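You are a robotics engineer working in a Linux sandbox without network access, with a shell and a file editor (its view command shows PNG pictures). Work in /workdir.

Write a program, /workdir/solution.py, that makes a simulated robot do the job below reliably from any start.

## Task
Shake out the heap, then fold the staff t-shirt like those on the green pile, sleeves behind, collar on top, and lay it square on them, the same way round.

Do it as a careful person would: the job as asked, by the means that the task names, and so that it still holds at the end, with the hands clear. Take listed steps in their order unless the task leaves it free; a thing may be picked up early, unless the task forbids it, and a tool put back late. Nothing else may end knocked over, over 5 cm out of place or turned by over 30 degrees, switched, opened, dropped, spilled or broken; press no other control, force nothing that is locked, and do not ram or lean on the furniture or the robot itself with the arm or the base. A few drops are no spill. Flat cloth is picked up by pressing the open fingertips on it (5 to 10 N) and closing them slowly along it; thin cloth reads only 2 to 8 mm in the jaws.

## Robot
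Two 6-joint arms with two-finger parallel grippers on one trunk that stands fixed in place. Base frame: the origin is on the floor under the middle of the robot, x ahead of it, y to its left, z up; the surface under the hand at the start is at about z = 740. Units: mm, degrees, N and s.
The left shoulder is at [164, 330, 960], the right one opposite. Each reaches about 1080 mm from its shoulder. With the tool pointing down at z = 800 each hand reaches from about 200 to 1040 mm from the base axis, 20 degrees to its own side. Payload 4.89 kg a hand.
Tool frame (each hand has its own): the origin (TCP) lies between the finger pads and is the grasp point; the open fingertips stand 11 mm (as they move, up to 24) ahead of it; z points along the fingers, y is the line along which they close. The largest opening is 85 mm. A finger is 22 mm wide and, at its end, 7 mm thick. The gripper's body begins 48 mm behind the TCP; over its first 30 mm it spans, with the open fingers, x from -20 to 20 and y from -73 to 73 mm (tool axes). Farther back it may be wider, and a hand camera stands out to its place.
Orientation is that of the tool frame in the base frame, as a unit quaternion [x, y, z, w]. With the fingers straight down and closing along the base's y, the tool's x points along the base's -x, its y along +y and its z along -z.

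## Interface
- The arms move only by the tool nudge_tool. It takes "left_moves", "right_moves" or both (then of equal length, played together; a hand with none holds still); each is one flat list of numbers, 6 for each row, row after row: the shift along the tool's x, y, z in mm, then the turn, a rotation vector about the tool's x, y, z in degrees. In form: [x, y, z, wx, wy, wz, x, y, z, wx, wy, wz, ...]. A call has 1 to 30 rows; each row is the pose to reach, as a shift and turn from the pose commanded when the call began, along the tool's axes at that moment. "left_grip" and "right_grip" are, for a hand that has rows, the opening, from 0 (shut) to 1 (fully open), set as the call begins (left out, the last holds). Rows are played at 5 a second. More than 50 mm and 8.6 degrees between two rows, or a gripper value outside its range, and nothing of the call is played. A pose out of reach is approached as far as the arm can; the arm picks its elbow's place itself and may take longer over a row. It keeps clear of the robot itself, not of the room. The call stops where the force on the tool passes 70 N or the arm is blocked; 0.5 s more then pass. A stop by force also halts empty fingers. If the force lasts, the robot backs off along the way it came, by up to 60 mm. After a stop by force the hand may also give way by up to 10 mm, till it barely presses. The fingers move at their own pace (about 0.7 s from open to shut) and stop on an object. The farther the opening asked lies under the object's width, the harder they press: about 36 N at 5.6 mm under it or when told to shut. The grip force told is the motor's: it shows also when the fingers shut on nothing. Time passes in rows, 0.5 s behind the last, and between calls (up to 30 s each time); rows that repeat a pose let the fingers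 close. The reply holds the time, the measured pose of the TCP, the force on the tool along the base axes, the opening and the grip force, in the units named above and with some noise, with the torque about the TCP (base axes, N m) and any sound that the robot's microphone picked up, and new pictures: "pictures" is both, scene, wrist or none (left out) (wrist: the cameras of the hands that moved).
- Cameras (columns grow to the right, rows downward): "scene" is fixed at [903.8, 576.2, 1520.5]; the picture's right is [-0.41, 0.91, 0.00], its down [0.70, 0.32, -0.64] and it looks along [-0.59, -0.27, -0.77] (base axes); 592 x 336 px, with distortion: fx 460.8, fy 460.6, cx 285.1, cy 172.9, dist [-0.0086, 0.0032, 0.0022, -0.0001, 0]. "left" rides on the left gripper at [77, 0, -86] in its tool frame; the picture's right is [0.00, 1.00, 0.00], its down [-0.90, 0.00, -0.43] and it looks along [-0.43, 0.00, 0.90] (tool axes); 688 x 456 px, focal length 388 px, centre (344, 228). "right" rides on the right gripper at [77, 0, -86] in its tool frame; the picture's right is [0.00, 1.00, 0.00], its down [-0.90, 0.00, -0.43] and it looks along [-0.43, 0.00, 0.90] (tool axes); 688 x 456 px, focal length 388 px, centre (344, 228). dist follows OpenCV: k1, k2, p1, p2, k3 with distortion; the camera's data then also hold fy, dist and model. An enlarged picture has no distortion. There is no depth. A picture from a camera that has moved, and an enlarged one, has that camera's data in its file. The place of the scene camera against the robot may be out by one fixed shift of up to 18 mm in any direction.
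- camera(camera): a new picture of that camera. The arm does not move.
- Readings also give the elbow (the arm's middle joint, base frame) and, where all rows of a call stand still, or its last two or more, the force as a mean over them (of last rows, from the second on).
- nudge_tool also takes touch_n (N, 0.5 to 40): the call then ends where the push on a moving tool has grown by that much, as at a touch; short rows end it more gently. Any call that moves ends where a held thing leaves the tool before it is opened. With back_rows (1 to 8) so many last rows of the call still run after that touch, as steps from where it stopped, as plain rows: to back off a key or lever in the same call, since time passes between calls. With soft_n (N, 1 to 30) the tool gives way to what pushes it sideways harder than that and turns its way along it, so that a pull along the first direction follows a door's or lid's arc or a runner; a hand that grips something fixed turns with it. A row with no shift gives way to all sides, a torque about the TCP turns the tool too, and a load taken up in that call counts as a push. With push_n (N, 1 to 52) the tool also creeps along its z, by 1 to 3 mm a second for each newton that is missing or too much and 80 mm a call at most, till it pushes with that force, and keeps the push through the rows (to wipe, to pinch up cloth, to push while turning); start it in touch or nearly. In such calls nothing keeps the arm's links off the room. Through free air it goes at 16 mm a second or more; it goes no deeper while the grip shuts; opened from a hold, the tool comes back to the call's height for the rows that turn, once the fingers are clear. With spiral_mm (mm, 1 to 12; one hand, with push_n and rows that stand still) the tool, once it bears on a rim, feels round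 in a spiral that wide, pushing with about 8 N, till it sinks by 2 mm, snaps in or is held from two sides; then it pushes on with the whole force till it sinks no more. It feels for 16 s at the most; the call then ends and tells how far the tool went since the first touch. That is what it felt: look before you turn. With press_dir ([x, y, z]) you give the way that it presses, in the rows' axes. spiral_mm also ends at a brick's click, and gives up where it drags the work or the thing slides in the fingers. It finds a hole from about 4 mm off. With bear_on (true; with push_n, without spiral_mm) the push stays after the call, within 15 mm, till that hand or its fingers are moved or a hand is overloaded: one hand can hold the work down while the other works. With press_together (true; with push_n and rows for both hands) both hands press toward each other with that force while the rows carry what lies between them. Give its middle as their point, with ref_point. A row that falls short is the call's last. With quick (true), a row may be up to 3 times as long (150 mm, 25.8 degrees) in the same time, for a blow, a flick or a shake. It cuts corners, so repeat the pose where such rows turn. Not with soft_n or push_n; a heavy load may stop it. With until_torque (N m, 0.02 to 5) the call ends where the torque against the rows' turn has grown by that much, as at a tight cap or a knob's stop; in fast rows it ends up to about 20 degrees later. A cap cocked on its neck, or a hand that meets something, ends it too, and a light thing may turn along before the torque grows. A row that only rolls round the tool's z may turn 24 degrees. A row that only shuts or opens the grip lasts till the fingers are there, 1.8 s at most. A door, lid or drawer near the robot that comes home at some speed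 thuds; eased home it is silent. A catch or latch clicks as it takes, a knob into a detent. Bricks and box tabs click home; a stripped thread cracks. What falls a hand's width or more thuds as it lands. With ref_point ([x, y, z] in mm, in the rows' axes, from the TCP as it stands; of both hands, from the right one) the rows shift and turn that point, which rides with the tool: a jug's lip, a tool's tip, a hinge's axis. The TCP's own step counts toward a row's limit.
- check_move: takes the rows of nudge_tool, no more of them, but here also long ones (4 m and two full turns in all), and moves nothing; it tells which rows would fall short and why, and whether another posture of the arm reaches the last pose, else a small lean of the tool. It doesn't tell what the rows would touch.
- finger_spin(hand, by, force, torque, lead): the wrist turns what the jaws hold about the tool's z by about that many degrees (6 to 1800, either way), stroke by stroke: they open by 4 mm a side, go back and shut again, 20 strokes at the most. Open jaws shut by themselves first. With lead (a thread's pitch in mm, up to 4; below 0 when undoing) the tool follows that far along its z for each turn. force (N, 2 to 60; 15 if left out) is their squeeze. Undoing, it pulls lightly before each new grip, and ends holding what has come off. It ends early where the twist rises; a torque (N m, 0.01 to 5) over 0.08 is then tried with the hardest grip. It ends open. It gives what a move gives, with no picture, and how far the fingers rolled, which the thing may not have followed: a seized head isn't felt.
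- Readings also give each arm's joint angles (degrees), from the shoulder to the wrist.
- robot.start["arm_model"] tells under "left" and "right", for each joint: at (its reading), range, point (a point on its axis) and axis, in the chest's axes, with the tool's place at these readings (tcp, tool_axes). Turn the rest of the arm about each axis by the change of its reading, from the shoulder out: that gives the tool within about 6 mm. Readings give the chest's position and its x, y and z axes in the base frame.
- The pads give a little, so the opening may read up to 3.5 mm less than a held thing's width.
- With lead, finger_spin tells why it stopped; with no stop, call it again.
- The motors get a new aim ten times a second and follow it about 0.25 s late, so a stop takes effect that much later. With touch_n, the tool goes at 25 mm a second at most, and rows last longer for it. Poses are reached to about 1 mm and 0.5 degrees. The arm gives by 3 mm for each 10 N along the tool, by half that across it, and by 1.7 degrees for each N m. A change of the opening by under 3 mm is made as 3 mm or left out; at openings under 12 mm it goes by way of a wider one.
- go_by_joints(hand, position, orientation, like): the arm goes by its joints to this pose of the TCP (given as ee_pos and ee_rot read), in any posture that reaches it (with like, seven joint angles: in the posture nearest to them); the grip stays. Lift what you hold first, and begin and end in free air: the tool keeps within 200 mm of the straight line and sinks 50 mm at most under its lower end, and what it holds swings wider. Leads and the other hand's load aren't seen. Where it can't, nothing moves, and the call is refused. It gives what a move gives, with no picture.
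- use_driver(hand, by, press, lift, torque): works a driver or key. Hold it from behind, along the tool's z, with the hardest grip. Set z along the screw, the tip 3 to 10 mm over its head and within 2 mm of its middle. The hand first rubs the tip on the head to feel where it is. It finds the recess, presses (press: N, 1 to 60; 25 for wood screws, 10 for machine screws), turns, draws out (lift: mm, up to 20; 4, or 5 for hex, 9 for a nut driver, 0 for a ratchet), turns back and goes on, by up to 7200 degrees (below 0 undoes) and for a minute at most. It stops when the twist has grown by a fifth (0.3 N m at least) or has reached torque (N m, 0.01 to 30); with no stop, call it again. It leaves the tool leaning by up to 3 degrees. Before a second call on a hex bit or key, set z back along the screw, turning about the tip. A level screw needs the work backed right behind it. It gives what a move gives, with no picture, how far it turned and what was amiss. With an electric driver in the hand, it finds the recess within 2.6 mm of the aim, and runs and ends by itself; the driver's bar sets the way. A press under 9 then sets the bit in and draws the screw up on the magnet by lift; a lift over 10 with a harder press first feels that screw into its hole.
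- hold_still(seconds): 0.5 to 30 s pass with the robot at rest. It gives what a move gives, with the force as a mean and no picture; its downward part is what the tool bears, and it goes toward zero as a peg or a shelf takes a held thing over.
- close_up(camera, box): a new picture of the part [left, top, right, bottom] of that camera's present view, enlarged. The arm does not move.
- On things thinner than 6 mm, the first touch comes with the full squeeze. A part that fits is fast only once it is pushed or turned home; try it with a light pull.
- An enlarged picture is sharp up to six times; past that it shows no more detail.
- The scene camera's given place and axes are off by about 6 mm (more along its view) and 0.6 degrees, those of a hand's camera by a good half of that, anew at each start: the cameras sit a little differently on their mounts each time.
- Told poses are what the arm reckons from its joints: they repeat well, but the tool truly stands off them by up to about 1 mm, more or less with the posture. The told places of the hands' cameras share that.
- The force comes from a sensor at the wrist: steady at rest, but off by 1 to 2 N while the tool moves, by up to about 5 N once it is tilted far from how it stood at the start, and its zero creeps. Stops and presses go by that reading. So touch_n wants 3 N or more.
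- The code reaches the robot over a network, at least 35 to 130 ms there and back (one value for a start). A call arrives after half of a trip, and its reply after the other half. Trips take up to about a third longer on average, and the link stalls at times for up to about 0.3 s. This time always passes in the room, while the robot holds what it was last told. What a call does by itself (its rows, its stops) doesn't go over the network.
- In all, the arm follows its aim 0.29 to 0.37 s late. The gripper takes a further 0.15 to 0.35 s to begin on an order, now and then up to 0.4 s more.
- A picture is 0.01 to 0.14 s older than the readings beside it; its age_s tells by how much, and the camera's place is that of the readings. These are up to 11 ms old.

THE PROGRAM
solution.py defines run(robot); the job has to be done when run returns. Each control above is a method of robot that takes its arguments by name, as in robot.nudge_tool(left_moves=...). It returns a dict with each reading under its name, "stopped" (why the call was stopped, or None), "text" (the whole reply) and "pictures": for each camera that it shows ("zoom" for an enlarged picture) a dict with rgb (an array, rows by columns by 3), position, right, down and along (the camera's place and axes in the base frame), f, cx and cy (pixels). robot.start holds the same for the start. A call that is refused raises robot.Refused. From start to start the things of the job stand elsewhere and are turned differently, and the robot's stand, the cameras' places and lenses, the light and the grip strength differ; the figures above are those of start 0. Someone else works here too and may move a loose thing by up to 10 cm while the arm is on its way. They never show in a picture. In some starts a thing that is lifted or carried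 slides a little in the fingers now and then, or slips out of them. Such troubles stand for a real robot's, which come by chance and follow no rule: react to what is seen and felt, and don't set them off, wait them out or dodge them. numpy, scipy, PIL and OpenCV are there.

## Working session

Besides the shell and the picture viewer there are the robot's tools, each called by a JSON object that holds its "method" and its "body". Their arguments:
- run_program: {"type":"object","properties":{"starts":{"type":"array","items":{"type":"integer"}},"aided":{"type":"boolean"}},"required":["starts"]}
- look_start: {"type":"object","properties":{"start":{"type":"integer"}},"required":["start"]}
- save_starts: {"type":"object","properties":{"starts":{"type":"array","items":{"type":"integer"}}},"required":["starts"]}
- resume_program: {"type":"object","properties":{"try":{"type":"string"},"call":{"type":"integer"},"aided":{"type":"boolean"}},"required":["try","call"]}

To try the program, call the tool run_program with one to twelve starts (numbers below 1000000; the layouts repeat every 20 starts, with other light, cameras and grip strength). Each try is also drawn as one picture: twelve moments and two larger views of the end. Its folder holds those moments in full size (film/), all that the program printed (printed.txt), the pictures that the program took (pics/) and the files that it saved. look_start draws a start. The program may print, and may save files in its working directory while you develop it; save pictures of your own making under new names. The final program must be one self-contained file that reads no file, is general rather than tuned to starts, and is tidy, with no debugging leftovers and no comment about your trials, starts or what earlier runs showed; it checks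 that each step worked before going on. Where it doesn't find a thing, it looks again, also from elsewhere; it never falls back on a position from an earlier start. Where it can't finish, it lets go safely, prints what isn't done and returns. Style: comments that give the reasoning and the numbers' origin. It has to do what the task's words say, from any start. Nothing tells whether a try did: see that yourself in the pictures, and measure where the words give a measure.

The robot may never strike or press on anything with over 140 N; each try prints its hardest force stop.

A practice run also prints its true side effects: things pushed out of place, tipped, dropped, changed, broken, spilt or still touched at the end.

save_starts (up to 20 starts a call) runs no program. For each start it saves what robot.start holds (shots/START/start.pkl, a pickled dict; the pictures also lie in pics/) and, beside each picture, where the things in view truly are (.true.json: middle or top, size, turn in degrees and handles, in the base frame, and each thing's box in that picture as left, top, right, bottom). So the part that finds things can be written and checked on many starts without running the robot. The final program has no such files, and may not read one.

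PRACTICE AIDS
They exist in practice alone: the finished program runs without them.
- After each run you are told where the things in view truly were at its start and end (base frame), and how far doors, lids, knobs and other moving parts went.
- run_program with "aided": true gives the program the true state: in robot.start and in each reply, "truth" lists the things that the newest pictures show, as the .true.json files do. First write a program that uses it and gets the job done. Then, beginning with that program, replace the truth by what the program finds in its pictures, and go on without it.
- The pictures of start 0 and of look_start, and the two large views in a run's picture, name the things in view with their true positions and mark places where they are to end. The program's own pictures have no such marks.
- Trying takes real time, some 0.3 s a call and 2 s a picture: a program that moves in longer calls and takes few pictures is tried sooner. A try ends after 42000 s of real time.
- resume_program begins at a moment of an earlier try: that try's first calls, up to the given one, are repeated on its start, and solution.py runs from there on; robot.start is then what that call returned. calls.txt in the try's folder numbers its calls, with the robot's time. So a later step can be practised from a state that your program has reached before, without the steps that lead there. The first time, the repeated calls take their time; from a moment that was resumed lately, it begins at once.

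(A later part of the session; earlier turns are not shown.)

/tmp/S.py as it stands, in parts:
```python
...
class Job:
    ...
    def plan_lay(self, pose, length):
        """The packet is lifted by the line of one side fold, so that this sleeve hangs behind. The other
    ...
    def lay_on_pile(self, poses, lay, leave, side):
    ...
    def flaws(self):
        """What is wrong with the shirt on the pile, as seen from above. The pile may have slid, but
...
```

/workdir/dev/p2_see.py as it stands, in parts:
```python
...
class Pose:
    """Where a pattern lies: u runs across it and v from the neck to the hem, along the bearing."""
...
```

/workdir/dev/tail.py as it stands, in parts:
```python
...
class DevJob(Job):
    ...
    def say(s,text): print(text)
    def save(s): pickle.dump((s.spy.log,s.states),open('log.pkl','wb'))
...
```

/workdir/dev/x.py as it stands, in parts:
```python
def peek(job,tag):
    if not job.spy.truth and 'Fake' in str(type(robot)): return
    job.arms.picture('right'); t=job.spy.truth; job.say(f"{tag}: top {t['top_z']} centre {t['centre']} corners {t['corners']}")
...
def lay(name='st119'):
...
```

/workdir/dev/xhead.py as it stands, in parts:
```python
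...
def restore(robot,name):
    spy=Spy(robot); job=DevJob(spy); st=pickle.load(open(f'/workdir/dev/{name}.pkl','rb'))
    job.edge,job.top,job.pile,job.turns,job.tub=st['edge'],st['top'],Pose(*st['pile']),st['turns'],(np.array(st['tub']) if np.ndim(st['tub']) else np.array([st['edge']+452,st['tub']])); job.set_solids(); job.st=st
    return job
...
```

```bash
cd /workdir; sed -n 300,600p dev/p3_job.py
```

```text
        chart = Map([self.view("right")], TABLE + 5, self.pile_corners(12))
        chart.cloth[:int(to_cell((self.edge, 0))[0])] = False
        found = blobs(chart.cloth, 4000)
        if not found:
            raise Setback("the shirt's tail was not seen")
        cloth = points(found[0])
        tail = grip_at(cloth, cloth[np.argmax(distances(cloth, end[:2]))])
        return tail, norm(at(tail[0], TABLE) - end)

    def first_grips(self, shirt):
        """Where to take a shirt that is to be shaken out: by a sleeve if possible, for then the lowest
        corner is the hem's opposite one. The tip that was held last would only give the same again."""
        grips = shirt.tips()
        if shirt.known:
            free = {side: shirt.found((side * 250, 60), (side * 400, 310)) for side in (1, -1)}
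            cuffs = [grip for side in sorted(free, key=free.get, reverse=True) if free[side] >= 120
                     for grip in shirt.sleeve_grips(side)[:1]]
            grips = cuffs + sorted(grips, key=lambda grip: shirt.pose.own(grip[0])[1] > 330)
        if self.steps[-1:] == ["shake_out"]:
            grips = [grip for grip in grips if norm(grip[0] - self.left_off) > 130]
        return grips

    def shake_out(self, grips, level=TABLE):
        """Works from any grip to two opposite corners, and lays the shirt folded along that diagonal."""
        arms, recent = self.arms, self.steps[-4:]
        skip = recent.count("setback") + max(recent.count("shake_out") - 2, 0)  # what failed is not tried again
        for needed in (650, 600, 560, 0):           # mm; the diagonal less two insets and some slack
            choices = (self.pinch_poses({"left": [grip]}, level=level) for grip in grips[skip:] + grips)
            if not (poses := next(filter(None, choices), None)):
                raise Setback("no tip of the shirt is in reach")
            self.pinch(poses, ["left"], level=level)
            tail, length = self.draw_out(shake=needed == 650)
            stops = np.array([(-45, 90), (450, 90)]) + (self.edge, self.side)
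            turn = 90 - bearing(arms.tip("left")[:2] - tail[0])
            if poses := length > needed and self.pinch_poses({"right": [tail]}, turn=turn, stops={"right": stops}):
                break
            self.release()
            grips, skip, level = [tail], 0, TABLE
        else:
            raise Setback("the shirt's tail is out of the right hand's reach")
        self.lay_by_diagonal(poses, ["right"])

    def diagonal_poses(self, shirt):
        """Poses for a sleeve in the left hand and the hem's opposite corner in the right."""
        choices = (self.pair_poses(shirt.sleeve_grips(side), shirt.hem_grips(-side, (0, -1))) for side in (1, -1))
        return next(filter(None, choices), None)

    def lay_by_diagonal(self, poses, hands):
        """Lays the shirt folded along its diagonal, which leaves one sleeve and one side lying free."""
        self.pinch(poses, hands)
        end = self.right_end(460, 65, PINCH_REACH - 30)
        self.hang(end[1], 500, stretch=20, slack=130)   # the larger half is 460 mm deep
        # The line is slanted so that the free sleeve, under its middle, comes onto the table.
        self.drag(end, 90 - np.degrees((min(self.edge + 540, 980) - end[0]) / 750), 30)
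        self.left_off = self.arms.tip("left")[:2]

    def side_poses(self, shirt):
        """Poses for a sleeve in the left hand and the hem corner under it in the right. A side lies
        free if it follows the pattern, or if its corner lies outside that, where no fold would."""
        for side in sorted((1, -1), key=lambda side: -shirt.found((side * 200, 0), (side * 400, 700))):
            hem = shirt.hem_grips(side, (0, -1))
            if hem and (shirt.found((side * 200, 280), (side * 290, 660)) >= 120
                        or (shirt.pose.own(hem[0][0]) * (side, 1) > (215, 500)).all()):
                if poses := self.pair_poses(shirt.sleeve_grips(side), hem):
                    return poses
        return None

    def lay_by_side(self, shirt, poses):
        """Hung by one side the shirt falls open; it is laid along the table, hem to the right."""
        across, down = np.abs(shirt.pose.own(poses["left"][0][:2])) - np.abs(shirt.pose.own(poses["right"][0][:2]))
        self.pinch(poses, HANDS)
        end = self.right_end(470, 65, PINCH_REACH)
        self.hang(end[1], 680)      # it is 730 mm from cuff to cuff; a pull would pleat it at the armpit
        self.drag(end, 90 - np.clip(np.degrees(np.arctan2(across, -down)), -5, 16), 25)

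    def hem_poses(self, shirt):
        """Poses for the hem's corners, in the hands that bring the print to face the robot."""
        sides = (-1, 1) if shirt.face == "front" else (1, -1)
        poses = self.pair_poses(*(shirt.hem_grips(side, (-side, 0)) for side in sides))
        return poses if poses and norm(poses["left"][0] - poses["right"][0]) > 280 else None

    def lay_by_hem(self, poses):
        """Lays the shirt print up with its hem far; the collar may hang over the table's edge."""
        self.pinch(poses, HANDS)
        end = self.right_end(520, min(150, CROSSING - self.side), LAY_REACH)      # 150: the sleeve passes the pile
        self.hang(end[1], 640, slack=min(450 - self.held_line()[1], 60))
        # At full stretch the wrist lies low and has to pass over the pile.
        self.drag(end, 90, 25 if norm(end - BASE["right"][:2]) < PINCH_REACH else 65)

    # -------------------------------------------------------------------------- folding it
    def waist_poses(self, shirt, tuck):
        """Poses for the two ends of the row where the shirt is to be folded across, if no side is tucked
        in by over tuck mm. The word runs along the knit, so it tells that row even in sheared cloth."""
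        if not shirt.printed or shirt.covers(130, 200, 570, shirt.printed) < 0.98:
            return None
        v = FOLDED_LENGTH
        widths = [shirt.width(side, v) for side in (-1, 1)]
        if min(widths) < HEM[0] - tuck or sum(widths) > 2 * HEM[0] + 40:
            return None
        grips = [[(shirt.printed.world((side * (width - 17), v)), shirt.printed.way)] for side, width in zip((-1, 1), widths)]
        return self.pair_poses(*grips, slack=0)

    def fold_hem_under(self, poses):
        """Hung by the waist and drawn over the edge, the shirt lands on its own lower half."""
        self.pinch(poses, HANDS, 46)
        end = self.right_end(375, min(130, CROSSING - self.side), PINCH_REACH + 15, later=(0, 90))
        self.hang(end[1], 380, stretch=5, slack=2 * (HEM[0] - 17) - self.held_line()[1])
        self.drag(end, 90, 10)

    def packet(self, shirt):
        """The pose of a shirt with its hem folded under, square to that fold and with v = 0 at the
        collar's points, and its length; None if it is not fit to go on the pile."""
        fold = shirt.printed and shirt.waist_fold()
        if not fold or abs(fold[1]) > 5:
            return None
        pose = SHIRT.from_print(shirt.printed.world(SHIRT.cup), shirt.printed.way + fold[1])
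        u, v = pose.own(shirt.rim).T
        ends = u[np.abs(v - fold[0] + 25) < 15]
        # The front may lie shifted against the back; the collar then stays midway between the sides.
        # Width that is missing is tucked in on the narrower side.
        middle, tucked = (ends.min() + ends.max()) / 2, max(HEM[0] - np.ptp(ends) / 2, 0)
        middle -= np.clip(middle, -tucked, tucked)
        neck, shown = shirt.collar(Pose(pose.world((middle, 0)), pose.way))
        pose, length = Pose(pose.world((middle, neck)), pose.way), fold[0] - neck
        fit = (abs(middle) < 38 and abs(length - 2 - FOLDED_LENGTH) < 20 and shown > 0.45
               and shirt.covers(FOLDED_HALF + 30, 80, 320, pose) > 0.98)
        return (pose, length) if fit else None

    def plan_lay(self, pose, length):
        """The packet is lifted by the line of one side fold, so that this sleeve hangs behind. The other
        sleeve is set down first, and the body is laid back over it: that makes the second side fold.
        Returns the poses of the pinch, the way points for laying and for leaving, and the side; or None."""
        plans = []
        side = 1 if pose.axes[0][1] < 0 else -1     # the side that both arms reach
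        rows = np.array([max(2 * length - HEM[1] + 27, 92), length - 25])   # both hold the hem's layer too
        places = pose.world([(side * FOLDED_HALF, v) for v in rows])
        span = rows[1] - rows[0] + 2
        centre = self.pile.world((0, MIDDLE + rows.mean() - length / 2))
        outward = side * self.pile.axes[0]
        for order in (1, -1):                       # either hand may take the collar's end
            left, right = places[::order]
            first = 90 + wrap(bearing(left - right) - 90)
            last = 90 + wrap(self.pile.way + 90 + 90 * order - 90)
            poses = self.pinch_poses({"left": [(left, first + 90)], "right": [(right, first + 90)]}, 15,
                                     last - first, {hand: centre + np.outer((140, -160), outward) for hand in HANDS})
            if not poses:
                continue
            grasp, start = (first, {hand: poses[hand][1] for hand in HANDS}), places.mean(0)

            def over(u, height, **pace):    # leaning, the fingers let the ridge they hold lie down
                return self.line(centre + u * outward, last, span, self.top + height, grasp, lean=-56 * outward, **pace)

            # The far sleeve hangs 473 mm down. From its touch the hands go over and down, till only the
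            # front is left hanging, and then back on an arc about that fold. The ridge in the fingers
            # is 45 mm high, so they stop that far short of the pile's edge.
            hang = centre + 95 * outward
            lay = [self.line(start + share * (hang - start), first + turned * (last - first), span, self.top + z, grasp)
                   for share, turned, z in ((0.1, 0.06, 260), (0.35, 0.2, 520), (0.6, 0.5, 520), (1, 0.83, 510))]
            lay += [over(95, 495), over(95, 495, rows=4), over(95, 473, speed=200), over(-176, 260, speed=250),
                    over(-176, 260, rows=2), over(-72, 193, speed=250), over(96, 45, speed=200), over(96, 15, speed=100)]
            # Once they have opened, the upper fingers stroke the ridge flat as they leave.
            leave = [over(98, 15, rows=4), over(146, 15, speed=55), over(146, 95, speed=250)]
            planned, fault = self.arms.plan(lay + leave, poses)
            upright = np.mean([norm(row[hand][2] + 56 * outward) for row in planned[-26:] for hand in HANDS])
            if fault < 25:
                plans.append((3 * fault + upright + sum(norm(poses[hand][2]) for hand in HANDS) / 4, order, poses, lay, leave, side))
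        return min(plans)[2:] if plans else None

    def lay_on_pile(self, poses, lay, leave, side):
        def over(height, **pace):
            return dict(right=(at(self.pile.world((-side * 116, 332)), self.top + height), 0), **pace)

        self.pinch(poses, HANDS, opening=85)    # a narrower pinch leaves the lower layer lying
        self.arms.move(*lay)
        self.arms.move(*leave, grip={hand: 20 for hand in HANDS})
        # Where the waist fold crosses the second side fold the cloth bellies up; a pat of 3 N lays it down.
        self.arms.move(over(130, left=self.parked("left"), speed=400), over(75, speed=300), over(28, speed=150),
                       over(12, speed=50), over(12, rows=2), over(90, speed=200), grip={hand: 30 for hand in HANDS})

    def flaws(self):
        """What is wrong with the shirt on the pile, as seen from above. The pile may have slid, but
        wherever the shirt is not square on it, the outline of both together is too large."""
        centre = self.pile.world((0, MIDDLE))
        views = self.look_from(left=at(centre + (-50, 400), 1230), right=at(centre + (-50, 0), 1230))
        chart = Map(views[1:], self.top + 14)
        masks = [mask for mask in blobs(chart.cloth, 20000) if sample(mask, centre)[0] > 0.5]
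        prints = chart.prints(masks[0]) if masks else []
        if not prints:
            return ["the shirt's print does not show on the pile"]
        rim = chart.rim(masks[0])[0]
        frames = [Pose(prints[0][0], self.pile.way + turn) for turn in range(-15, 16)]
        frame = min(frames, key=lambda frame: np.ptp(frame.own(rim), axis=0).prod())
        own = frame.own(rim)
        excess = np.ptp(own, axis=0) - (286, FOLDED_LENGTH - 4)
        shift = (own.min(0) + own.max(0)) / 2 + (0, PILE.cup[1] - MIDDLE)
        turn = wrap(prints[0][1] - frame.way)
        checks = {"the shirt's outline is %.0f by %.0f mm off the pile's size" % tuple(excess): np.abs(excess).max() > 26,
                  "the shirt's print lies %.0f mm off its place" % norm(shift): np.abs(shift).max() > 45,
                  "the shirt is folded %.0f degrees askew" % turn: abs(turn) > 8}
        return [text for text, wrong in checks.items() if wrong]

    # -------------------------------------------------------------------------- the whole
    def recover(self):
        """Frees the hands after a setback; that move may meet with one too."""
        for _ in range(3):
            stopped = self.arms.last["stopped"] or ""
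            if self.tub is not None and ("force" in stopped or "blocked" in stopped):
                self.margin = min(self.margin + 15, 45)
                self.set_solids()
            try:
                return self.put_down()
            except Setback as setback:
                print("Setback: %s" % setback)

    def put_down(self):
        """Puts down what is still held, on the free part of the table, and takes the hands up."""
        arms = self.arms
        held = arms.holding()
        if held and all(arms.tip(hand)[2] < TABLE + 60 and arms.tip(hand)[0] > self.edge for hand in held):
            self.release()      # hardly lifted: the shirt lies as it did
        elif len(held) == 2:
            arms.move(dict(right=(arms.tip("right") + 3 * UP, arms.now["right"][1]), rows=3), grip={"right": 40})
        hand = next(iter(arms.holding()), None)
        arms.move(dict({h: (at(arms.tip(h), max(arms.tip(h)[2], TABLE + (600 if h == hand else 300))), arms.now[h][1])
                        for h in HANDS}, speed=350))
        if hand:
            y = self.side + (400 if hand == "left" else 210)
            idle = {h: self.parked(h) for h in HANDS if h != hand}
            arms.move(dict(idle, **{hand: (at((self.edge + 220, y), TABLE + 800), 0)}),
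                      {hand: (at((self.edge + 300, y + (300 if hand == "left" else 0)), TABLE + 80), 0), "speed": 400})
            self.release()

    def take_off_pile(self):
        places = [(u, v) for u in (-90, 0, 90) for v in (300, 170, 70)]
        self.shake_out([(place, self.pile.way) for place in sorted(self.pile.world(places), key=lambda place: -place[1])], self.top + 15)

    def step(self):
        """Looks, and does the latest step that the shirt lies fit for. Returns that step's name."""
        recent = self.steps[-3:]
        if "survey" not in self.steps:
            self.survey()
            return "survey"
        if recent[-1:] == ["lay_on_pile"]:
            self.take_off_pile()
            return "shake_out"
        shirt, bare = self.look()
        if shirt is None:
            if bare and "lay_on_pile" not in recent:
                raise Setback("the shirt is not to be seen")
            self.take_off_pile()
            return "shake_out"
        if recent != ["setback"] * 3:       # after three misses running, any change is better
            if "fold_hem_under" in recent and (packet := self.packet(shirt)) and (plan := self.plan_lay(*packet)):
                self.lay_on_pile(*plan)
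                return "lay_on_pile"
            hem = shirt.face and recent.count("lay_by_hem") < 2 and self.hem_poses(shirt)
            # A tuck of up to 65 mm ends up behind the side fold; it is put up with once the hem has hung.
            if poses := self.waist_poses(shirt, 40 if hem and "lay_by_hem" not in recent else 65):
                self.fold_hem_under(poses)
                return "fold_hem_under"
            if hem:
                self.lay_by_hem(hem)
                return "lay_by_hem"
            if shirt.known and recent.count("lay_by_side") < 2 and (poses := self.side_poses(shirt)):
                self.lay_by_side(shirt, poses)
                return "lay_by_side"
            if shirt.known and shirt.spread > 0.75 and "lay_by_diagonal" not in recent and (poses := self.diagonal_poses(shirt)):
                self.lay_by_diagonal(poses, HANDS)
                return "lay_by_diagonal"
        self.shake_out(self.first_grips(shirt))
        return "shake_out"

    def work(self):
        """Returns what is left undone."""
        undone = ["the shirt is not folded and not on the pile"]
        while self.arms.last["t"] < LAST_STEP and self.steps[-7:] != ["setback"] * 7:
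            try:
                self.steps.append(self.step())
                if self.steps[-1] == "lay_on_pile":
                    flaws = self.flaws()
                    if not flaws or self.arms.last["t"] > LAST_STEP - 200:     # no time for another fold
                        return flaws
            except (Setback, ValueError) as setback:    # ValueError: too little was seen to measure
                print("Setback: %s" % setback)
                self.steps.append("setback")
                self.recover()
        return undone


def run(robot):
    for text in Job(robot).work():
        print("Not done: " + text)
```

```bash
cd /workdir; cat dev/build.sh dev/tail.py; cat /tmp/dec.py; cat /tmp/f.py; cat dev/replay.py; cat dev/x.py dev/xbuild.sh dev/xhead.py; cat dev/queue.txt
```

```text
cd /workdir
(cat dev/p1_arms.py dev/p2_see.py dev/p3_job.py dev/tail.py; grep -v '^import' dev/draw.py; cat dev/variants.py) | sed 's/sys.modules.get(__name__) or NS/NS/' > solution.py
cat dev/p1_arms.py dev/p2_see.py dev/p3_job.py > /tmp/S.py


# ================================================================ development only
import os, sys, time, pickle, traceback
class TimeUp(Exception): pass
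class Spy:
    def __init__(s,robot):
        s.r=robot; s.start=robot.start; s.Refused=robot.Refused; s.out=open('log.txt','w'); s.t0=time.time(); s.n=0; s.log=[]; s.t=0; s.truth=None; s.limit=1e9
    def nudge_tool(s,**k):
        if s.t>s.limit: raise TimeUp()
        l=s.r.nudge_tool(**k); s.n+=1; s.t=l['t']
        names=[f.name for f in traceback.extract_stack()[-4:-2]]
        n=len(k.get('left_moves',k.get('right_moves')))//6
        def lean(h): return round(np.degrees(np.arccos(np.clip(-Rot.from_quat(l[h+'_ee_rot']).apply(UP)[2],-1,1))))
        print(f"[{s.n} {names[-1]} {n}] t={l['t']:.1f} real={time.time()-s.t0:.0f}",*[f"{h[0]}:{np.round(l[h+'_ee_pos']).astype(int).tolist()} L{lean(h)} F{l[h+'_force']} w{l[h+'_grip_width']}" for h in HANDS],file=s.out,flush=True)
        ex=[x for x in l['text'].split('\n') if x and not x.startswith(('left_','right_','chest','t:','stops so')) and 'joints allow' not in x]
        if ex or l['stopped']: print('    ',l['stopped'],ex,file=s.out,flush=True)
        return l
    def camera(s,camera,tag=''):
        r=s.r.camera(camera=camera); s.n+=1
        for t in r.get('truth') or []:
            if 'staff' in t['name']: s.truth=t
        p=dict(r['pictures'][camera]); s.log.append((tag,camera,s.n,{k:v for k,v in p.items() if k!='rgb'},cv2.imencode('.png',p['rgb'])[1],r.get('truth'))); return r
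def why(arms,rows):
    out={}
    def put(k,v):
        if v>4: out[k]=max(out.get(k,0),round(float(v)))
    for row in rows:
        sh={}
        for h in HANDS:
            shape,stretch,roll=arm_shape(h,row[h][0],row[h][1],np.array([row[h][2]])); sh[h]=shape[0]
            put(h[0]+'reach',stretch[0]-STRETCH); put(h[0]+'near',290-norm(shape[0,29,:2]-BASE[h][:2])); put(h[0]+'roll',(abs(roll[0])-168)*5)
            for name,(low,high) in zip(('table','pile','tub','back','wall'),arms.solids):
                d=BULK-distances(shape[0],shape[0].clip(low,high)); put(h[0]+name+str(d.argmax()//6),d.max())
        put('gap',25-gap(sh['left'],sh['right']))
    return out
MAPS=[]; _Map=Map
class Map(_Map):
    def __init__(s,*a,**k): super().__init__(*a,**k); MAPS[:]=[s]
_print=print; OUT=[]
def print(*a,**k):
    _print(*a,**k)
    if OUT and 'file' not in k: _print(' ',*a,file=OUT[0],flush=True)
class DevJob(Job):
    def __init__(s,spy):
        super().__init__(spy); s.spy=spy; OUT[:]=[spy.out]; s.k=0; s.states=[]; plan=s.arms.plan
        def logged(ways,now):
            rows,worst=plan(ways,now); st=traceback.extract_stack()
            if worst>6 and st[-2].name=='move': s.say(f'FAULT {worst:.0f} in {st[-4].name}/{st[-3].name} {why(s.arms,rows)}')
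            return rows,worst
        s.arms.plan=logged
    def say(s,text): print(text)
    def save(s): pickle.dump((s.spy.log,s.states),open('log.pkl','wb'))
    def hang(s,*a,**k): super().hang(*a,**k); s.note('hang')
    def draw_out(s,shake): r=super().draw_out(shake); s.note('tail',MAPS[-1],r[0][0]); s.say(f'tail length {r[1]:.0f}'); return r
    def look(s):
        r=super().look()
        if r[0] is not None: s.note('look',r[0].chart,shirt=r[0])
        else: s.say(f'no shirt, bare {r[1]}')
        return r
    def step(s):
        try: r=super().step()
        except ValueError: s.say(traceback.format_exc()); raise
        s.say(f'done: {r} t={s.spy.t:.0f}'); return r
    def waist_poses(s,sh,tuck):
        r=super().waist_poses(sh,tuck)
        if sh.printed: s.say(f'waist: covers {sh.covers(130,200,570,sh.printed):.2f} widths {[int(sh.width(k,FOLDED_LENGTH)) for k in (-1,1)]} {bool(r)}')
        return r
    def packet(s,sh):
        r=super().packet(sh); f=sh.printed and sh.waist_fold(); s.say(f'packet: fold {f} {r and (sh.printed.own(r[0].neck).round(),r[1])}'); return r
    def plan_lay(s,*a): r=super().plan_lay(*a); s.say(f'order {bool(r)}'); return r
    def flaws(s):
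        r=super().flaws(); chart=MAPS[-1]; s.note('final',chart)
        try:
            m=[m for m in blobs(chart.cloth,20000) if sample(m,s.pile.world((0,MIDDLE)))[0]>.5][0]; own=s.pile.own(chart.rim(m)[0])-(0,MIDDLE); p=chart.prints(m)[0]
            s.say(f'final: {own.min(0).round()}..{own.max(0).round()} shift {(s.pile.own(p[0])-PILE.cup).round()} turn {wrap(p[1]-s.pile.way):.1f}')
        except Exception: pass
        s.say(f'flaws: {r}'); return r
    def note(s,tag,chart=None,mark=None,shirt=None):
        spy=s.spy
        s.states.append(dict(tag=tag,n=spy.n,edge=s.edge,top=s.top,pile=(s.pile.neck,s.pile.way),turns=dict(s.turns),tub=s.tub,steps=list(s.steps),now=dict(s.arms.now)))
        if chart is None:
            spy.camera('scene',tag)
            return
        marks=[]; lines=[(s.pile.world(PILE.corners),(255,128,0))]; dots=[]
        if tag=='final': spy.camera('scene',tag)
        t=spy.truth
        if t:
            print('   truth',{k:t[k] for k in t if k not in('name','box')},file=spy.out,flush=True)
            marks+=[(q,'HHSSN'[k]+str(k)) for k,q in enumerate(t['own_corners']+[t['neck']])]
        if mark is not None: marks.append((mark,'tail'))
        if shirt is not None:
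            ps=shirt.pose; lines.append((ps.world(SHIRT.corners),(0,0,255))); dots=ps.world(shirt.matched)
            s.say(f"look: edge {s.edge:.0f} pile {s.pile.world((0,170)).round()} {s.pile.way:.1f} top {s.top:.0f} tub {(s.tub-(s.edge,s.side)).round()}; shirt {ps.neck.round()} way {ps.way:.1f} matched {8*len(shirt.matched)} spread {shirt.spread:.2f} print {bool(shirt.printed)} face {shirt.face} known {shirt.known}")
        s.k+=1; cv2.imwrite(f'v{s.k:02d}_{tag}.png',show(sys.modules.get(__name__) or NS,chart,marks,lines,dots,box=(s.edge-60,s.edge+720,s.side-340,s.side+1000))); s.save()
class NS:
    to_cell=staticmethod(to_cell)
def run(robot):
    spy=Spy(robot); spy.limit=LIMIT; job=DevJob(spy)
    try: job.say(f'undone: {job.work()}')
    except TimeUp: job.say('time up')
    except Exception: job.say(traceback.format_exc())
    finally: job.say(f'turns {job.turns}'); job.save()
import sys,glob,time; sys.path[:0]=['/workdir/dev','/tmp']
from replay import *
def short(r): return r.replace('lay_','').replace('by_','').replace('fold_hem_under','waist').replace('shake_out','shake')
for d in sorted(glob.glob('/workdir/runs/%s_start*'%sys.argv[1])):
    log,states=load(d)
    looks=[s for s in states if s['tag']=='look']; out=[]
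    for k,st in enumerate(looks):
        j,sh,es=look(d,k,4)
        if sh is None: out.append('none'); continue
        if 'survey' not in j.steps: j.steps=['survey']+j.steps
        j.look=lambda:(sh,True)
        for name in ('lay_on_pile','fold_hem_under','lay_by_hem','lay_by_side','shake_out','take_off_pile','lay_by_diagonal'): setattr(j,name,lambda *a:None)
        if j.steps[-1]=='lay_on_pile': j.steps.pop()
        t=time.time(); r=short(j.step()); was=short(looks[k+1]['steps'][len(st['steps'])]) if k+1<len(looks) and len(looks[k+1]['steps'])>len(st['steps']) else '?'
        out.append(f'{k}:'+r+(f'[was {was}]' if was!=r else '')+('(%.1fs)'%(time.time()-t) if time.time()-t>1.5 else ''))
    print(d[-3:],*out,flush=True)
import sys,glob; sys.path[:0]=['/workdir/dev','/tmp']
from replay import *
ims=[]
for d in sorted(glob.glob('/workdir/runs/024_start*')):
    log,states=load(d)
    fin=[s for s in states if s['tag']=='final']
    if not fin: continue
    st=fin[0]; j=job_at(log,st); views,es=views_at(j,log,st,2); v=[x for x,e in zip(views,es) if e[1]=='right']
    out=[]
    ch=S.Map(v,j.top+11); m=[m for m in S.blobs(ch.cloth,20000) if S.sample(m,j.pile.world((0,171)))[0]>.5][0]; own=j.pile.own(ch.rim(m)[0])
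    for row in (60,120,200,270,330):
        u=own[np.abs(own[:,1]-row)<10,0]; out.append('%4.0f..%3.0f(%3.0f)'%(u.min(),u.max(),np.ptp(u)))
    r=cv2.minAreaRect(own.astype(np.float32))
    print(d[-3:],*out,'v %.0f..%.0f'%(own[:,1].min(),own[:,1].max()),'rect',np.round(sorted(r[1])),'ang %.1f'%S.wrap(r[2],90))
    c=S.to_cell(j.pile.world((0,171))).round().astype(int); im=(ch.rgb[:,:,::-1]*230).clip(0,255).astype(np.uint8).copy()
    cv2.polylines(im,[S.to_cell(j.pile.world([(-143,-15),(143,-15),(143,357),(-143,357)]))[:,::-1].round().astype(np.int32)],True,(255,0,255),1)
    im=cv2.resize(im[max(c[0]-110,0):c[0]+110,c[1]-95:c[1]+95][::-1,::-1],(380,440),interpolation=cv2.INTER_CUBIC); cv2.putText(im,d[-3:],(5,18),0,.6,(0,255,255),2); ims.append(im)
    # bare pile
    st=[s for s in states if s['tag']=='look'][0]; views,es=views_at(j,log,st,4); v=[x for x,e in zip(views,es) if e[1]=='right']
    ch=S.Map(v,j.top-8); m=[m for m in S.blobs(ch.cloth,20000) if S.sample(m,j.pile.world((0,171)))[0]>.5][0]; own=j.pile.own(ch.rim(m)[0])
    print('    pile',*['%4.0f..%3.0f(%3.0f)'%(u.min(),u.max(),np.ptp(u)) for row in (60,120,200,270,330) for u in [own[np.abs(own[:,1]-row)<10,0]]],'v %.0f..%.0f'%(own[:,1].min(),own[:,1].max()))
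cv2.imwrite('/tmp/m.png',np.vstack([np.hstack(ims[i:i+5]) for i in (0,5)]))
"""rebuild Job and Shirt of the k-th 'look' of a log.pkl (with the present code in /tmp/S.py)"""
import pickle, sys, numpy as np, cv2
sys.path[:0]=['/tmp','/workdir/dev']
import S
from draw import show
class R:
    start=pickle.load(open('/workdir/shots/0/start.pkl','rb'))
def pic(e): return dict(e[3],rgb=cv2.imdecode(e[4],1))
def load(d):
    return pickle.load(open(d+'/log.pkl','rb'))
def job_at(log,st):
    j=S.Job(R); j.edge=st['edge']; j.top=st['top']; j.pile=S.Pose(*st['pile']); j.turns=st['turns']; j.steps=list(st['steps']); j.arms.now=st['now']
    for h in S.HANDS:
        e=[e for e in log if e[1]==h][0]
        if hasattr(j,'whites'): j.whites[h]=S.View(pic(e)).white
    j.tub=np.array(st['tub']) if np.ndim(st['tub']) else np.array([st['edge']+430,st['tub']]); j.set_solids(); j.left_off=st['now']['left'][0][:2]
    return j
def views_at(j,log,st,count):
    es=[e for e in log if e[2]<=st['n'] and e[0]==''][-count:]
    return [S.View(pic(e),j.turns[e[1]],*([j.whites[e[1]]] if hasattr(j,'whites') else [])) for e in es],es
def look(d,k,count=4):
    log,states=load(d); st=[s for s in states if s['tag']=='look'][k]; j=job_at(log,st); views,es=views_at(j,log,st,count)
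    return j,j.shirt_in(views),es
def peek(job,tag):
    if not job.spy.truth and 'Fake' in str(type(robot)): return
    job.arms.picture('right'); t=job.spy.truth; job.say(f"{tag}: top {t['top_z']} centre {t['centre']} corners {t['corners']}")
def pat(job,spots,z,opening=0,dwell=2):
    ways=[]; yaw=job.pile.way-90; yaw=wrap(yaw,180)
    def o(uv,h,**p): return dict(right=(at(job.pile.world(uv),job.top+h),yaw,(0,0)),**p)
    job.arms.move(dict(o(spots[0],120),left=job.parked('left')),grip={'right':opening})
    for uv in spots:
        job.arms.move(o(uv,75,speed=300),o(uv,z+15,speed=150),o(uv,z,speed=50),o(uv,z,rows=dwell))
        job.arms.move(o(uv,75,speed=200))
    job.arms.move(dict(right=(at(job.pile.world((0,MIDDLE))+(-50,0),1230),0,(-8,0))),grip={'right':85})
def lay(name='st119'):
    job=restore(robot,name); job.steps=['fold_hem_under']; neck,way,collar,fold=job.st['packet']
    try:
        job.cup_goal=np.array([0,228+MIDDLE-183]); job.lay_on_pile(*job.plan_lay(Pose(np.array(neck)-(4,0),way),fold+3)); job.say(str(job.flaws())); peek(job,'laid')
        s=1 if job.pile.axes[0][1]<0 else -1
        pat(job,[(s*122,332)],13); peek(job,'corner')
        pat(job,[(s*128,270),(s*70,338),(s*130,340)],9,opening=30); peek(job,'three')
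    finally: job.save()
cd /workdir; sh dev/build.sh; cat dev/xhead.py >> solution.py

# ================================================================ experiments from a resumed moment
def restore(robot,name):
    spy=Spy(robot); job=DevJob(spy); st=pickle.load(open(f'/workdir/dev/{name}.pkl','rb'))
    job.edge,job.top,job.pile,job.turns,job.tub=st['edge'],st['top'],Pose(*st['pile']),st['turns'],(np.array(st['tub']) if np.ndim(st['tub']) else np.array([st['edge']+452,st['tub']])); job.set_solids(); job.st=st
    return job
def run(robot):
    lines=open('/workdir/dev/queue.txt').read().strip().split('\n')
    if not lines[0]: print('queue empty'); return
    open('/workdir/dev/queue.txt','w').write('\n'.join(lines[1:])); print(lines[0])
    scope=dict(globals(),robot=robot); exec(open('/workdir/dev/x.py').read(),scope)
    try: exec(lines[0],scope)
    except Exception: print(traceback.format_exc())
```

```bash
cd /workdir; python - <<'E'
s=open('dev/x.py').read()
i=s.index("def lay(")
s=s[:i]+'''def lay(name='st119'):
    job=restore(robot,name); job.steps=['fold_hem_under']; neck,way,collar,fold=job.st['packet']
    try:
        job.lay_on_pile(*job.plan_lay(Pose(np.array(neck)-(4,0),way),fold+3)); job.say(str(job.flaws())); peek(job,'laid')
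    finally: job.save()
'''
open('dev/x.py','w').write(s)
E
cat dev/xcheck.py; cat dev/world.py; cat dev/variants.py; cat runs/023_start119/printed.txt; cat runs/023_start119/log.txt | cut -c1-220
```

```text
import sys,os,importlib.util,shutil
sys.path[:0]=['/workdir/dev','/tmp']
from fake import Fake
os.makedirs('/tmp/xc',exist_ok=True); os.chdir('/tmp/xc')
q=open('/workdir/dev/queue.txt').read()
for line in q.strip().split('\n'):
    spec=importlib.util.spec_from_file_location('solution','/workdir/solution.py'); m=importlib.util.module_from_spec(spec); spec.loader.exec_module(m)
    m.run(Fake(19)); print(open('log.txt').read())
open('/workdir/dev/queue.txt','w').write(q)
"""geometric stand-in: renders a pattern folded along the held line; checks reach, joint 6, gap"""
import pickle, numpy as np, sys, os, json, glob, cv2, importlib.util, time
from scipy.spatial.transform import Rotation as Rot
sys.path[:0]=['/workdir/dev','/tmp']
import S
from core import gap, extension, heading, wrap, HANDS
X0={0:370,1:420,2:370,3:370,4:320,5:370,6:470,7:270,8:370,9:320,10:370,11:320,12:370,13:470,14:370,15:270,16:370,17:370,18:420,19:320}
TUB={0:17,1:66,2:63,4:17,5:-61,6:44,7:11,9:-6,12:-50,14:-91,15:24,18:9}
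GREEN=(62,128,86)
def texture(poly,cupv,front):
    im=np.zeros((800,800,4),np.uint8); cv2.fillPoly(im,[np.round(poly+[400,50]).astype(np.int32)],GREEN+(255,))
    if front:
        c=int(cupv+50); cv2.rectangle(im,(373,c-33),(427,c+24),(240,235,220,255),-1); cv2.rectangle(im,(384,c-15),(416,c+15),(230,170,100,255),-1)
        for u in range(330,470,12): cv2.rectangle(im,(u,c+37),(u+7,c+63),(240,235,220,255),-1)
    return im
TEX={f:texture(S.SHIRT.corners,228,f) for f in (0,1)}; PTEX=texture(S.PILE.corners,229,1)
class World:
    class Refused(Exception): pass
    def __init__(s,start,seed=0):
        s.rng=np.random.default_rng(seed*100+start)
        s.start=pickle.load(open(f'/workdir/shots/{start}/start.pkl','rb')); s.r=dict(s.start); s.r['stopped']=None; s.r['text']=''
        T=[t for f in glob.glob(f'/workdir/shots/{start}/pics/*.true.json') for t in json.load(open(f))['things']]
        t=max([t for t in T if 'folded' in t['name']],key=lambda t:t['centre'][2]); way=t['yaw']-90
        s.pile=S.Pose(np.array(t['centre'][:2])-170*S.along(way),way); s.x0=X0[start]; s.tub=t['centre'][1]+143+TUB.get(start,30)
        c=np.array([t for t in T if 'staff' in t['name']][0]['centre'][:2])
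        s.blob=(np.array([c+(100+25*(k%2))*S.along(45*k) for k in range(8)]),None); s.layers=[]; s.held={}; s.final=None
        s.err={h:(Rot.from_rotvec(s.rng.normal(0,.2,3),degrees=True),s.rng.normal(0,2,3)) for h in HANDS}; s.warn=[]; s.maxlean=0
    def tip(s,h): return np.array(s.r[h+'_ee_pos'])+Rot.from_quat(s.r[h+'_ee_rot']).apply([0,0,24])
    def material(s,p):
        if s.blob is not None:
            if s.blob[1] is not None and np.linalg.norm(p-s.blob[1][0])<70: return s.blob[1][1],s.rng.choice([-1,1])
            return [np.array(q,float) for q in ((0,300),(100,500),(-345,165),(70,15),(225,648))][s.rng.integers(5)],1
        for A,b,cut in s.layers[::-1]:
            uv=np.linalg.solve(A,p-b)
            if cv2.pointPolygonTest(S.SHIRT.corners.astype(np.float32),tuple(map(float,uv)),True)>-8 and (uv-cut[0])@cut[1]>=-18: return uv,-np.sign(np.linalg.det(A))*-1
        return None
    def far(s,uv):
        C=[np.array(q,float) for q in ((345,165),(-345,165),(225,648),(-225,648))]; return max(C,key=lambda c:np.linalg.norm(c-uv))
    def nudge_tool(s,**k):
        r=dict(s.r); n=0; P={h:[(np.array(r[h+'_ee_pos']),Rot.from_quat(r[h+'_ee_rot']))]*30 for h in HANDS}; r['stopped']=None
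        opening=[h for h in s.held if k.get(h+'_grip',0)>0]
        if len(opening)==2:
            L,R=s.tip('left'),s.tip('right'); (a,f),(b,_)=s.held['left'],s.held['right']
            if L[2]>785 and R[1]<s.pile.neck[1]+200 and L[1]<s.pile.neck[1]+200: s.final=(L,R,a,b)
            d=S.unit((L-R)[:2]); e=S.unit(a-b); nw=np.array([-d[1],d[0]]); nm=np.array([-e[1],e[0]])*f
            mid=(L+R)[:2]/2-12*nw; mm=(a+b)/2; s.layers=[]; s.blob=None
            for sg in (-1,1):
                A=np.outer(d,e)+np.outer(nw,nm*sg); s.layers.append((A,mid-A@mm,(mm,nm*sg)))
            if s.final: s.layers=[]
        for h in opening: s.held.pop(h)
        for h in HANDS:
            if h+'_moves' not in k: continue
            M=np.reshape(k[h+'_moves'],(-1,6)); n=len(M); assert 1<=n<=30
            if k.get('touch_n') and not s.held:
                z=s.tip(h)[2]; i=[i for i,m in enumerate(M) if z-m[2]<=779]
                if i: n=i[0]+1; M=M[:n]; r['stopped']='touch'
            elif k.get('touch_n'):
                want=np.linalg.norm(s.held['left'][0]-s.held['right'][0])+8; now=np.linalg.norm(np.subtract(s.r['left_ee_pos'],s.r['right_ee_pos']))
                step=2*np.linalg.norm(M[0,:3]); n=int(np.clip((want-now)/step,1,n)); M=M[:n]; r['stopped']='touch'
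            if k.get('push_n'):
                z=Rot.from_quat(r[h+'_ee_rot']).apply([0,0,1]); r[h+'_ee_pos']=list(r[h+'_ee_pos']+z*(s.tip(h)[2]-743)/-z[2]); s.r=dict(s.r,**{h+'_ee_pos':r[h+'_ee_pos']}); r['t']+=1.4
            if k.get(h+'_grip',1)==0 and h not in s.held and s.tip(h)[2]<760:
                m=s.material(s.tip(h)[:2])
                if m is not None: s.held[h]=m
                if s.tip(h)[2]>750: s.warn.append(f'HIGH {s.tip(h)}')
            p0=np.array(r[h+'_ee_pos']); R0=Rot.from_quat(r[h+'_ee_rot']); pp,RR=p0,R0; f=3 if k.get('quick') else 1
            for i,m in enumerate(M):
                p=p0+R0.apply(m[:3]); R=R0*Rot.from_rotvec(m[3:],degrees=True); w=[]
                if np.linalg.norm(p-pp)>50*f or np.degrees((RR.inv()*R).magnitude())>8.6*f: w.append('ROW TOO LONG')
                if extension(h,p,R)>812: w.append(f'REACH {extension(h,p,R):.0f}')
                y=R.apply([0,1,0]); q6=wrap(np.degrees(np.arctan2(y[1],y[0]))-90-heading(h,p-242*R.apply([0,0,1])))
                if abs(q6)>175: w.append(f'Q6 {q6:.0f}')
                if w: s.warn.append(f'{w} {h} {np.round(p)} t{r["t"]:.0f}')
                pp,RR=p,R; P[h][i]=(p,R)
            r[h+'_ee_pos']=list(pp); r[h+'_ee_rot']=list(RR.as_quat())
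            if h+'_grip' in k: r[h+'_grip_width']=3. if h in s.held else 85*k[h+'_grip']
        g=[gap(P['left'][i],P['right'][i]) for i in range(n)]
        if min(g)<22: s.warn.append(f'GAP {min(g):.0f} row {np.argmin(g)}/{n} t{r["t"]:.0f}')
        r['t']+=n/5+.6; s.r=r
        if list(s.held)==['left'] and s.tip('left')[2]<820 and s.tip('left')[1]>s.pile.neck[1]+850 and 'right_moves' in k and n>6 and 'right_grip' not in k:
            uv=s.held['left'][0]; c=s.far(uv); L=np.linalg.norm(c-uv)-30; e=s.tip('left')[:2]; d=-S.along(70); w=S.along(160)
            s.blob=(np.array([e,e+d*L*.6+w*80,e+d*(L+22),e+d*L*.6-w*80]),(e+d*L,c)); s.layers=[]
        return r
    def camera(s,camera):
        if camera=='scene': return dict(s.r,pictures={camera:s.start['pictures'][camera]})
        p=np.array(s.r[camera+'_ee_pos']); R=Rot.from_quat(s.r[camera+'_ee_rot']); ax=np.array([[0,1,0],[-.9,0,-.43],[-.43,0,.9]]); ax=ax/np.linalg.norm(ax,axis=1,keepdims=True)
        told=dict(position=p+R.apply([77,0,-86]),right=R.apply(ax[0]),down=R.apply(ax[1]),along=R.apply(ax[2]),f=388.,cx=344.,cy=228.)
        E,dp=s.err[camera]; C=p+R.apply(np.array([77,0,-86])+dp); M=np.array([[388,0,344],[0,388,228],[0,0,1]])@(R*E).apply(ax)
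        im=np.full((456,688,3),60,np.uint8)
        def paste(tex,A,b,z):
            H=M@np.column_stack([[*A[:,0],0],[*A[:,1],0],S.at(b,z)-C]); w=cv2.warpPerspective(tex,H,(688,456)); a=w[...,3:]/255.
            im[:]=(im*(1-a)+w[...,:3]).clip(0,255)
        def poly(P,z,col):
            lo=P.min(0)-4; t=np.zeros(tuple((np.ptp(P,axis=0)[::-1]/2+6).astype(int))+(4,),np.uint8); cv2.fillPoly(t,[np.round((P-lo)/2).astype(np.int32)],col+(255,)); paste(t,2*np.eye(2),lo,z)
        box=lambda a,b,c,d:np.array([(a,c),(b,c),(b,d),(a,d)],float)
        poly(box(s.x0,s.x0+700,-500,1200),740,(165,165,165)); poly(box(s.x0+430,s.x0+660,s.tub-300,s.tub),840,(235,228,215))
        if s.blob is not None: poly(s.blob[0],745,GREEN)
        A=s.pile.axes.T; paste(PTEX,A,s.pile.neck-A@[400,50],778)
        for A,b,cut in s.layers:
            t=TEX[int(np.linalg.det(A)>0)].copy(); U,V=np.meshgrid(np.arange(800)-400,np.arange(800)-50); t[(U-cut[0][0])*cut[1][0]+(V-cut[0][1])*cut[1][1]<0]=0
            t[A[0,0]*U+A[0,1]*V+b[0]<s.x0-6]=0
            paste(t,A,b-A@[400,50],798 if s.final else 745)
        return dict(s.r,pictures={camera:dict(told,rgb=im)})
if __name__=='__main__':
    seed=int(sys.argv[1])
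    for st in map(int,sys.argv[2:]):
        d=f'/tmp/fk/start{st}'; os.makedirs(d,exist_ok=True); os.chdir(d); [os.remove(f) for f in glob.glob('v*.png')]
        spec=importlib.util.spec_from_file_location('solution','/workdir/solution.py'); m=importlib.util.module_from_spec(spec); spec.loader.exec_module(m); m.LIMIT=400
        w=World(st,seed); t=time.time(); so=sys.stdout; sys.stdout=open('printed.txt','w'); m.run(w); sys.stdout.close(); sys.stdout=so
        out=open('printed.txt').read().split('\n')
        print('==',st,f't={w.r["t"]:.0f} cpu={time.time()-t:.0f}',[l.replace('done: ','') for l in out if l and not l.startswith(('look','{','turns','waist','packet','final','order'))])
        for x in w.warn[:3]: print('   ',x)
LIMIT=400
lay()
order 1 fault 0 upright 0 end [56, 56, 56, 56] off [0, 0]
final: u -154..150 v -174..186 beyond 14 shift [1. 8.] turn -0.6
[]
laid: top 827.0 centre [507.0, -175.0, 790.0] corners [[674.0, -321.0, 787.0], [670.0, -30.0, 799.0], [353.0, -29.0, 799.0], [348.0, -323.0, 811.0]]
corner: top 813.0 centre [507.0, -175.0, 790.0] corners [[674.0, -321.0, 787.0], [670.0, -30.0, 799.0], [353.0, -28.0, 799.0], [350.0, -328.0, 799.0]]
three: top 811.0 centre [507.0, -175.0, 790.0] corners [[674.0, -321.0, 787.0], [670.0, -30.0, 799.0], [353.0, -28.0, 799.0], [351.0, -329.0, 797.0]]
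  order 1 fault 0 upright 0 end [56, 56, 56, 56] off [0, 0]
[1 pinch 16] t=126.5 real=43 l:[440, 192, 760] L0 F[0.7, 0.6, 0.1] w85.2 r:[687, 190, 758] L0 F[0.5, -0.2, 2.0] w85.2
[2 pinch 6] t=131.2 real=229 l:[440, 192, 769] L0 F[0.6, 2.7, 8.4] w7.6 r:[688, 190, 768] L0 F[-0.4, -0.7, 6.9] w7.2
[3 pinch 1] t=132.1 real=269 l:[441, 193, 786] L0 F[0.7, 0.5, -0.7] w7.2 r:[686, 193, 784] L0 F[1.4, 0.7, -0.1] w6.8
[4 lay_on_pile 30] t=138.9 real=566 l:[615, -335, 1070] L56 F[-3.8, 3.0, 1.1] w6.8 r:[367, -334, 1073] L56 F[-0.8, 0.0, -2.3] w6.4
[5 lay_on_pile 13] t=142.2 real=672 l:[614, -43, 807] L56 F[-3.0, 2.5, 2.6] w6.8 r:[366, -44, 808] L56 F[-2.0, 0.1, -0.6] w6.4
[8 lay_on_pile 9] t=144.8 real=731 l:[614, 7, 886] L56 F[-3.1, 2.8, 1.2] w20.0 r:[365, 5, 889] L56 F[-1.7, 0.7, -2.3] w20.4
[9 look_from 11] t=147.8 real=736 l:[480, 226, 1254] L8 F[0.3, 0.2, -0.4] w85.2 r:[480, -172, 1255] L8 F[0.6, 0.1, 0.2] w85.2
   truth {'centre': [507.0, -175.0, 790.0], 'corners': [[674.0, -321.0, 787.0], [670.0, -30.0, 799.0], [353.0, -29.0, 799.0], [348.0, -323.0, 811.0]], 'top_z': 827.0, 'own_corners': [[652.0, -132.0, 780.0], [644.0, -237.
  final: u -154..150 v -174..186 beyond 14 shift [1. 8.] turn -0.6
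  []
  laid: top 827.0 centre [507.0, -175.0, 790.0] corners [[674.0, -321.0, 787.0], [670.0, -30.0, 799.0], [353.0, -29.0, 799.0], [348.0, -323.0, 811.0]]
[14 pat 5] t=150.8 real=746 l:[410, 720, 1244] L0 F[0.7, 0.4, -0.3] w85.2 r:[366, -294, 923] L0 F[0.6, 0.9, -0.5] w0.0
[15 pat 7] t=152.8 real=778 l:[410, 720, 1244] L0 F[0.3, 0.3, -0.3] w85.2 r:[366, -295, 816] L0 F[0.2, 0.1, 2.1] w0.0
[16 pat 2] t=154.8 real=806 l:[410, 720, 1244] L0 F[0.8, 0.3, -0.3] w85.2 r:[367, -294, 877] L0 F[-0.1, -0.2, 0.3] w0.0
[17 pat 5] t=156.5 real=810 l:[410, 719, 1244] L0 F[0.2, 0.1, 0.0] w85.2 r:[479, -172, 1254] L8 F[0.5, -0.9, -0.9] w84.8
  corner: top 813.0 centre [507.0, -175.0, 790.0] corners [[674.0, -321.0, 787.0], [670.0, -30.0, 799.0], [353.0, -28.0, 799.0], [350.0, -328.0, 799.0]]
[19 pat 5] t=159.8 real=822 l:[410, 721, 1244] L0 F[0.5, 0.0, -0.2] w85.2 r:[428, -300, 923] L0 F[0.8, -0.1, -0.1] w29.6
[20 pat 7] t=161.8 real=860 l:[410, 721, 1244] L0 F[0.4, 0.2, 0.0] w85.2 r:[429, -300, 813] L0 F[0.8, 0.5, 3.3] w30.0
[21 pat 2] t=162.9 real=885 l:[410, 721, 1244] L0 F[0.3, 0.3, 0.1] w85.2 r:[429, -300, 878] L0 F[0.0, -0.4, -1.0] w29.6
[22 pat 8] t=165.2 real=916 l:[410, 721, 1244] L0 F[0.3, 0.2, -0.3] w85.2 r:[361, -242, 812] L0 F[0.3, 0.0, 0.5] w29.6
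[23 pat 2] t=166.3 real=987 l:[410, 721, 1243] L0 F[0.3, -0.2, -0.2] w85.2 r:[360, -242, 878] L0 F[1.3, -0.3, -0.4] w29.6
[24 pat 8] t=168.6 real=1076 l:[409, 721, 1243] L0 F[0.5, -0.2, 0.0] w85.2 r:[358, -302, 813] L0 F[0.7, -0.5, 5.2] w29.6
[25 pat 2] t=169.7 real=1118 l:[410, 721, 1243] L0 F[0.6, 0.8, 0.0] w85.2 r:[358, -302, 878] L0 F[1.0, 0.1, -0.4] w29.6
[26 pat 5] t=171.3 real=1124 l:[409, 721, 1244] L0 F[0.3, 0.3, -0.2] w85.2 r:[480, -172, 1253] L8 F[0.4, 0.0, -0.9] w85.2
  three: top 811.0 centre [507.0, -175.0, 790.0] corners [[674.0, -321.0, 787.0], [670.0, -30.0, 799.0], [353.0, -28.0, 799.0], [351.0, -329.0, 797.0]]
```

```bash
cd /workdir; sh dev/build.sh; cp solution.py /tmp/devsol.py; sed -i "s#'/workdir/solution.py'); m=importlib#'/tmp/devsol.py'); m=importlib#" dev/world.py; echo 'cp solution.py /tmp/devsol.py' >> dev/build.sh
sh dev/xbuild.sh; echo "lay()" > dev/queue.txt; timeout 200 python dev/xcheck.py 2>&1 | cut -c1-200 | tail -30; cat dev/queue.txt
(nohup python dev/world.py 1 0 1 2 3 4 5 6 7 8 9 10 11 12 13 14 15 16 17 18 19 > /tmp/w1.txt 2>&1 &)
```

```text
lay()
order True
Q6 left 6 -169
Q6 left 7 -170
Q6 left 8 -171
Q6 left 9 -171
Q6 left 10 -171
flaws: ["the shirt's print does not show on the pile"]
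["the shirt's print does not show on the pile"]
  order True
[1 pinch 15] t=3.6 real=0 l:[442, 197, 759] L0 F[0.0, 0.0, 0.0] w85.0 r:[686, 197, 759] L0 F[0.0, 0.0, 0.0] w85.0
[2 pinch 6] t=5.4 real=0 l:[442, 197, 759] L0 F[0.0, 0.0, 0.0] w3.0 r:[686, 197, 759] L0 F[0.0, 0.0, 0.0] w3.0
[3 pinch 2] t=6.4 real=0 l:[442, 197, 789] L0 F[0.0, 0.0, 0.0] w3.0 r:[686, 197, 789] L0 F[0.0, 0.0, 0.0] w3.0
[4 lay_on_pile 30] t=13.0 real=0 l:[614, -328, 1052] L56 F[0.0, 0.0, 0.0] w3.0 r:[367, -329, 1052] L56 F[0.0, 0.0, 0.0] w3.0
[5 lay_on_pile 12] t=16.0 real=0 l:[613, -56, 807] L56 F[0.0, 0.0, 0.0] w3.0 r:[366, -57, 807] L56 F[0.0, 0.0, 0.0] w3.0
[6 lay_on_pile 11] t=18.8 real=0 l:[613, -6, 887] L56 F[0.0, 0.0, 0.0] w20.0 r:[366, -7, 887] L56 F[0.0, 0.0, 0.0] w20.0
[7 lay_on_pile 22] t=23.8 real=0 l:[410, 721, 1244] L0 F[0.0, 0.0, 0.0] w30.000000000000004 r:[366, -289, 893] L0 F[0.0, 0.0, 0.0] w30.000000000000004
[8 look_from 6] t=25.6 real=0 l:[480, 228, 1254] L8 F[0.0, 0.0, 0.0] w85.0 r:[480, -172, 1254] L8 F[0.0, 0.0, 0.0] w85.0
  flaws: ["the shirt's print does not show on the pile"]
  ["the shirt's print does not show on the pile"]

lay()
```

{"method": "resume_program", "body": {"try": "014_start119", "call": 84, "aided": true}}

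```text
start 119: the program ran to its end; ended at 153 s after 12 calls; force stops 0; side effects: none; picture: runs/025_start119/film.png
truly, at the start (base frame, mm): green staff t-shirt middle [557.0, 312.0, 784.0], its own corners (two of the hem, then the upper outer ends) [[463.0, 304.0, 744.0], [568.0, 331.0, 742.0], [476.0, 187.0, 752.0], [488.0, 372.0, 741.0]], the middle of its top edge [666.0, 281.0, 745.0], 12% lying open; folded green t-shirt middle [527.0, -170.0, 769.0], turned -89.0 degrees; folded green t-shirt middle [533.0, -178.0, 749.0], turned -92.0 degrees
truly, at the end (base frame, mm): green staff t-shirt middle [508.0, -180.0, 790.0], its own corners (two of the hem, then the upper outer ends) [[660.0, -148.0, 781.0], [643.0, -223.0, 781.0], [543.0, -127.0, 780.0], [572.0, -228.0, 788.0]], the middle of its top edge [688.0, -180.0, 781.0], 29% lying open
lay()
order True
final: [-152. -175.]..[140. 186.] shift [-2. -3.] turn -1.3
flaws: []
[]
laid: top 812.0 centre [508.0, -180.0, 790.0] corners [[671.0, -324.0, 783.0], [673.0, -40.0, 799.0], [354.0, -44.0, 789.0], [347.0, -321.0, 787.0]]
```

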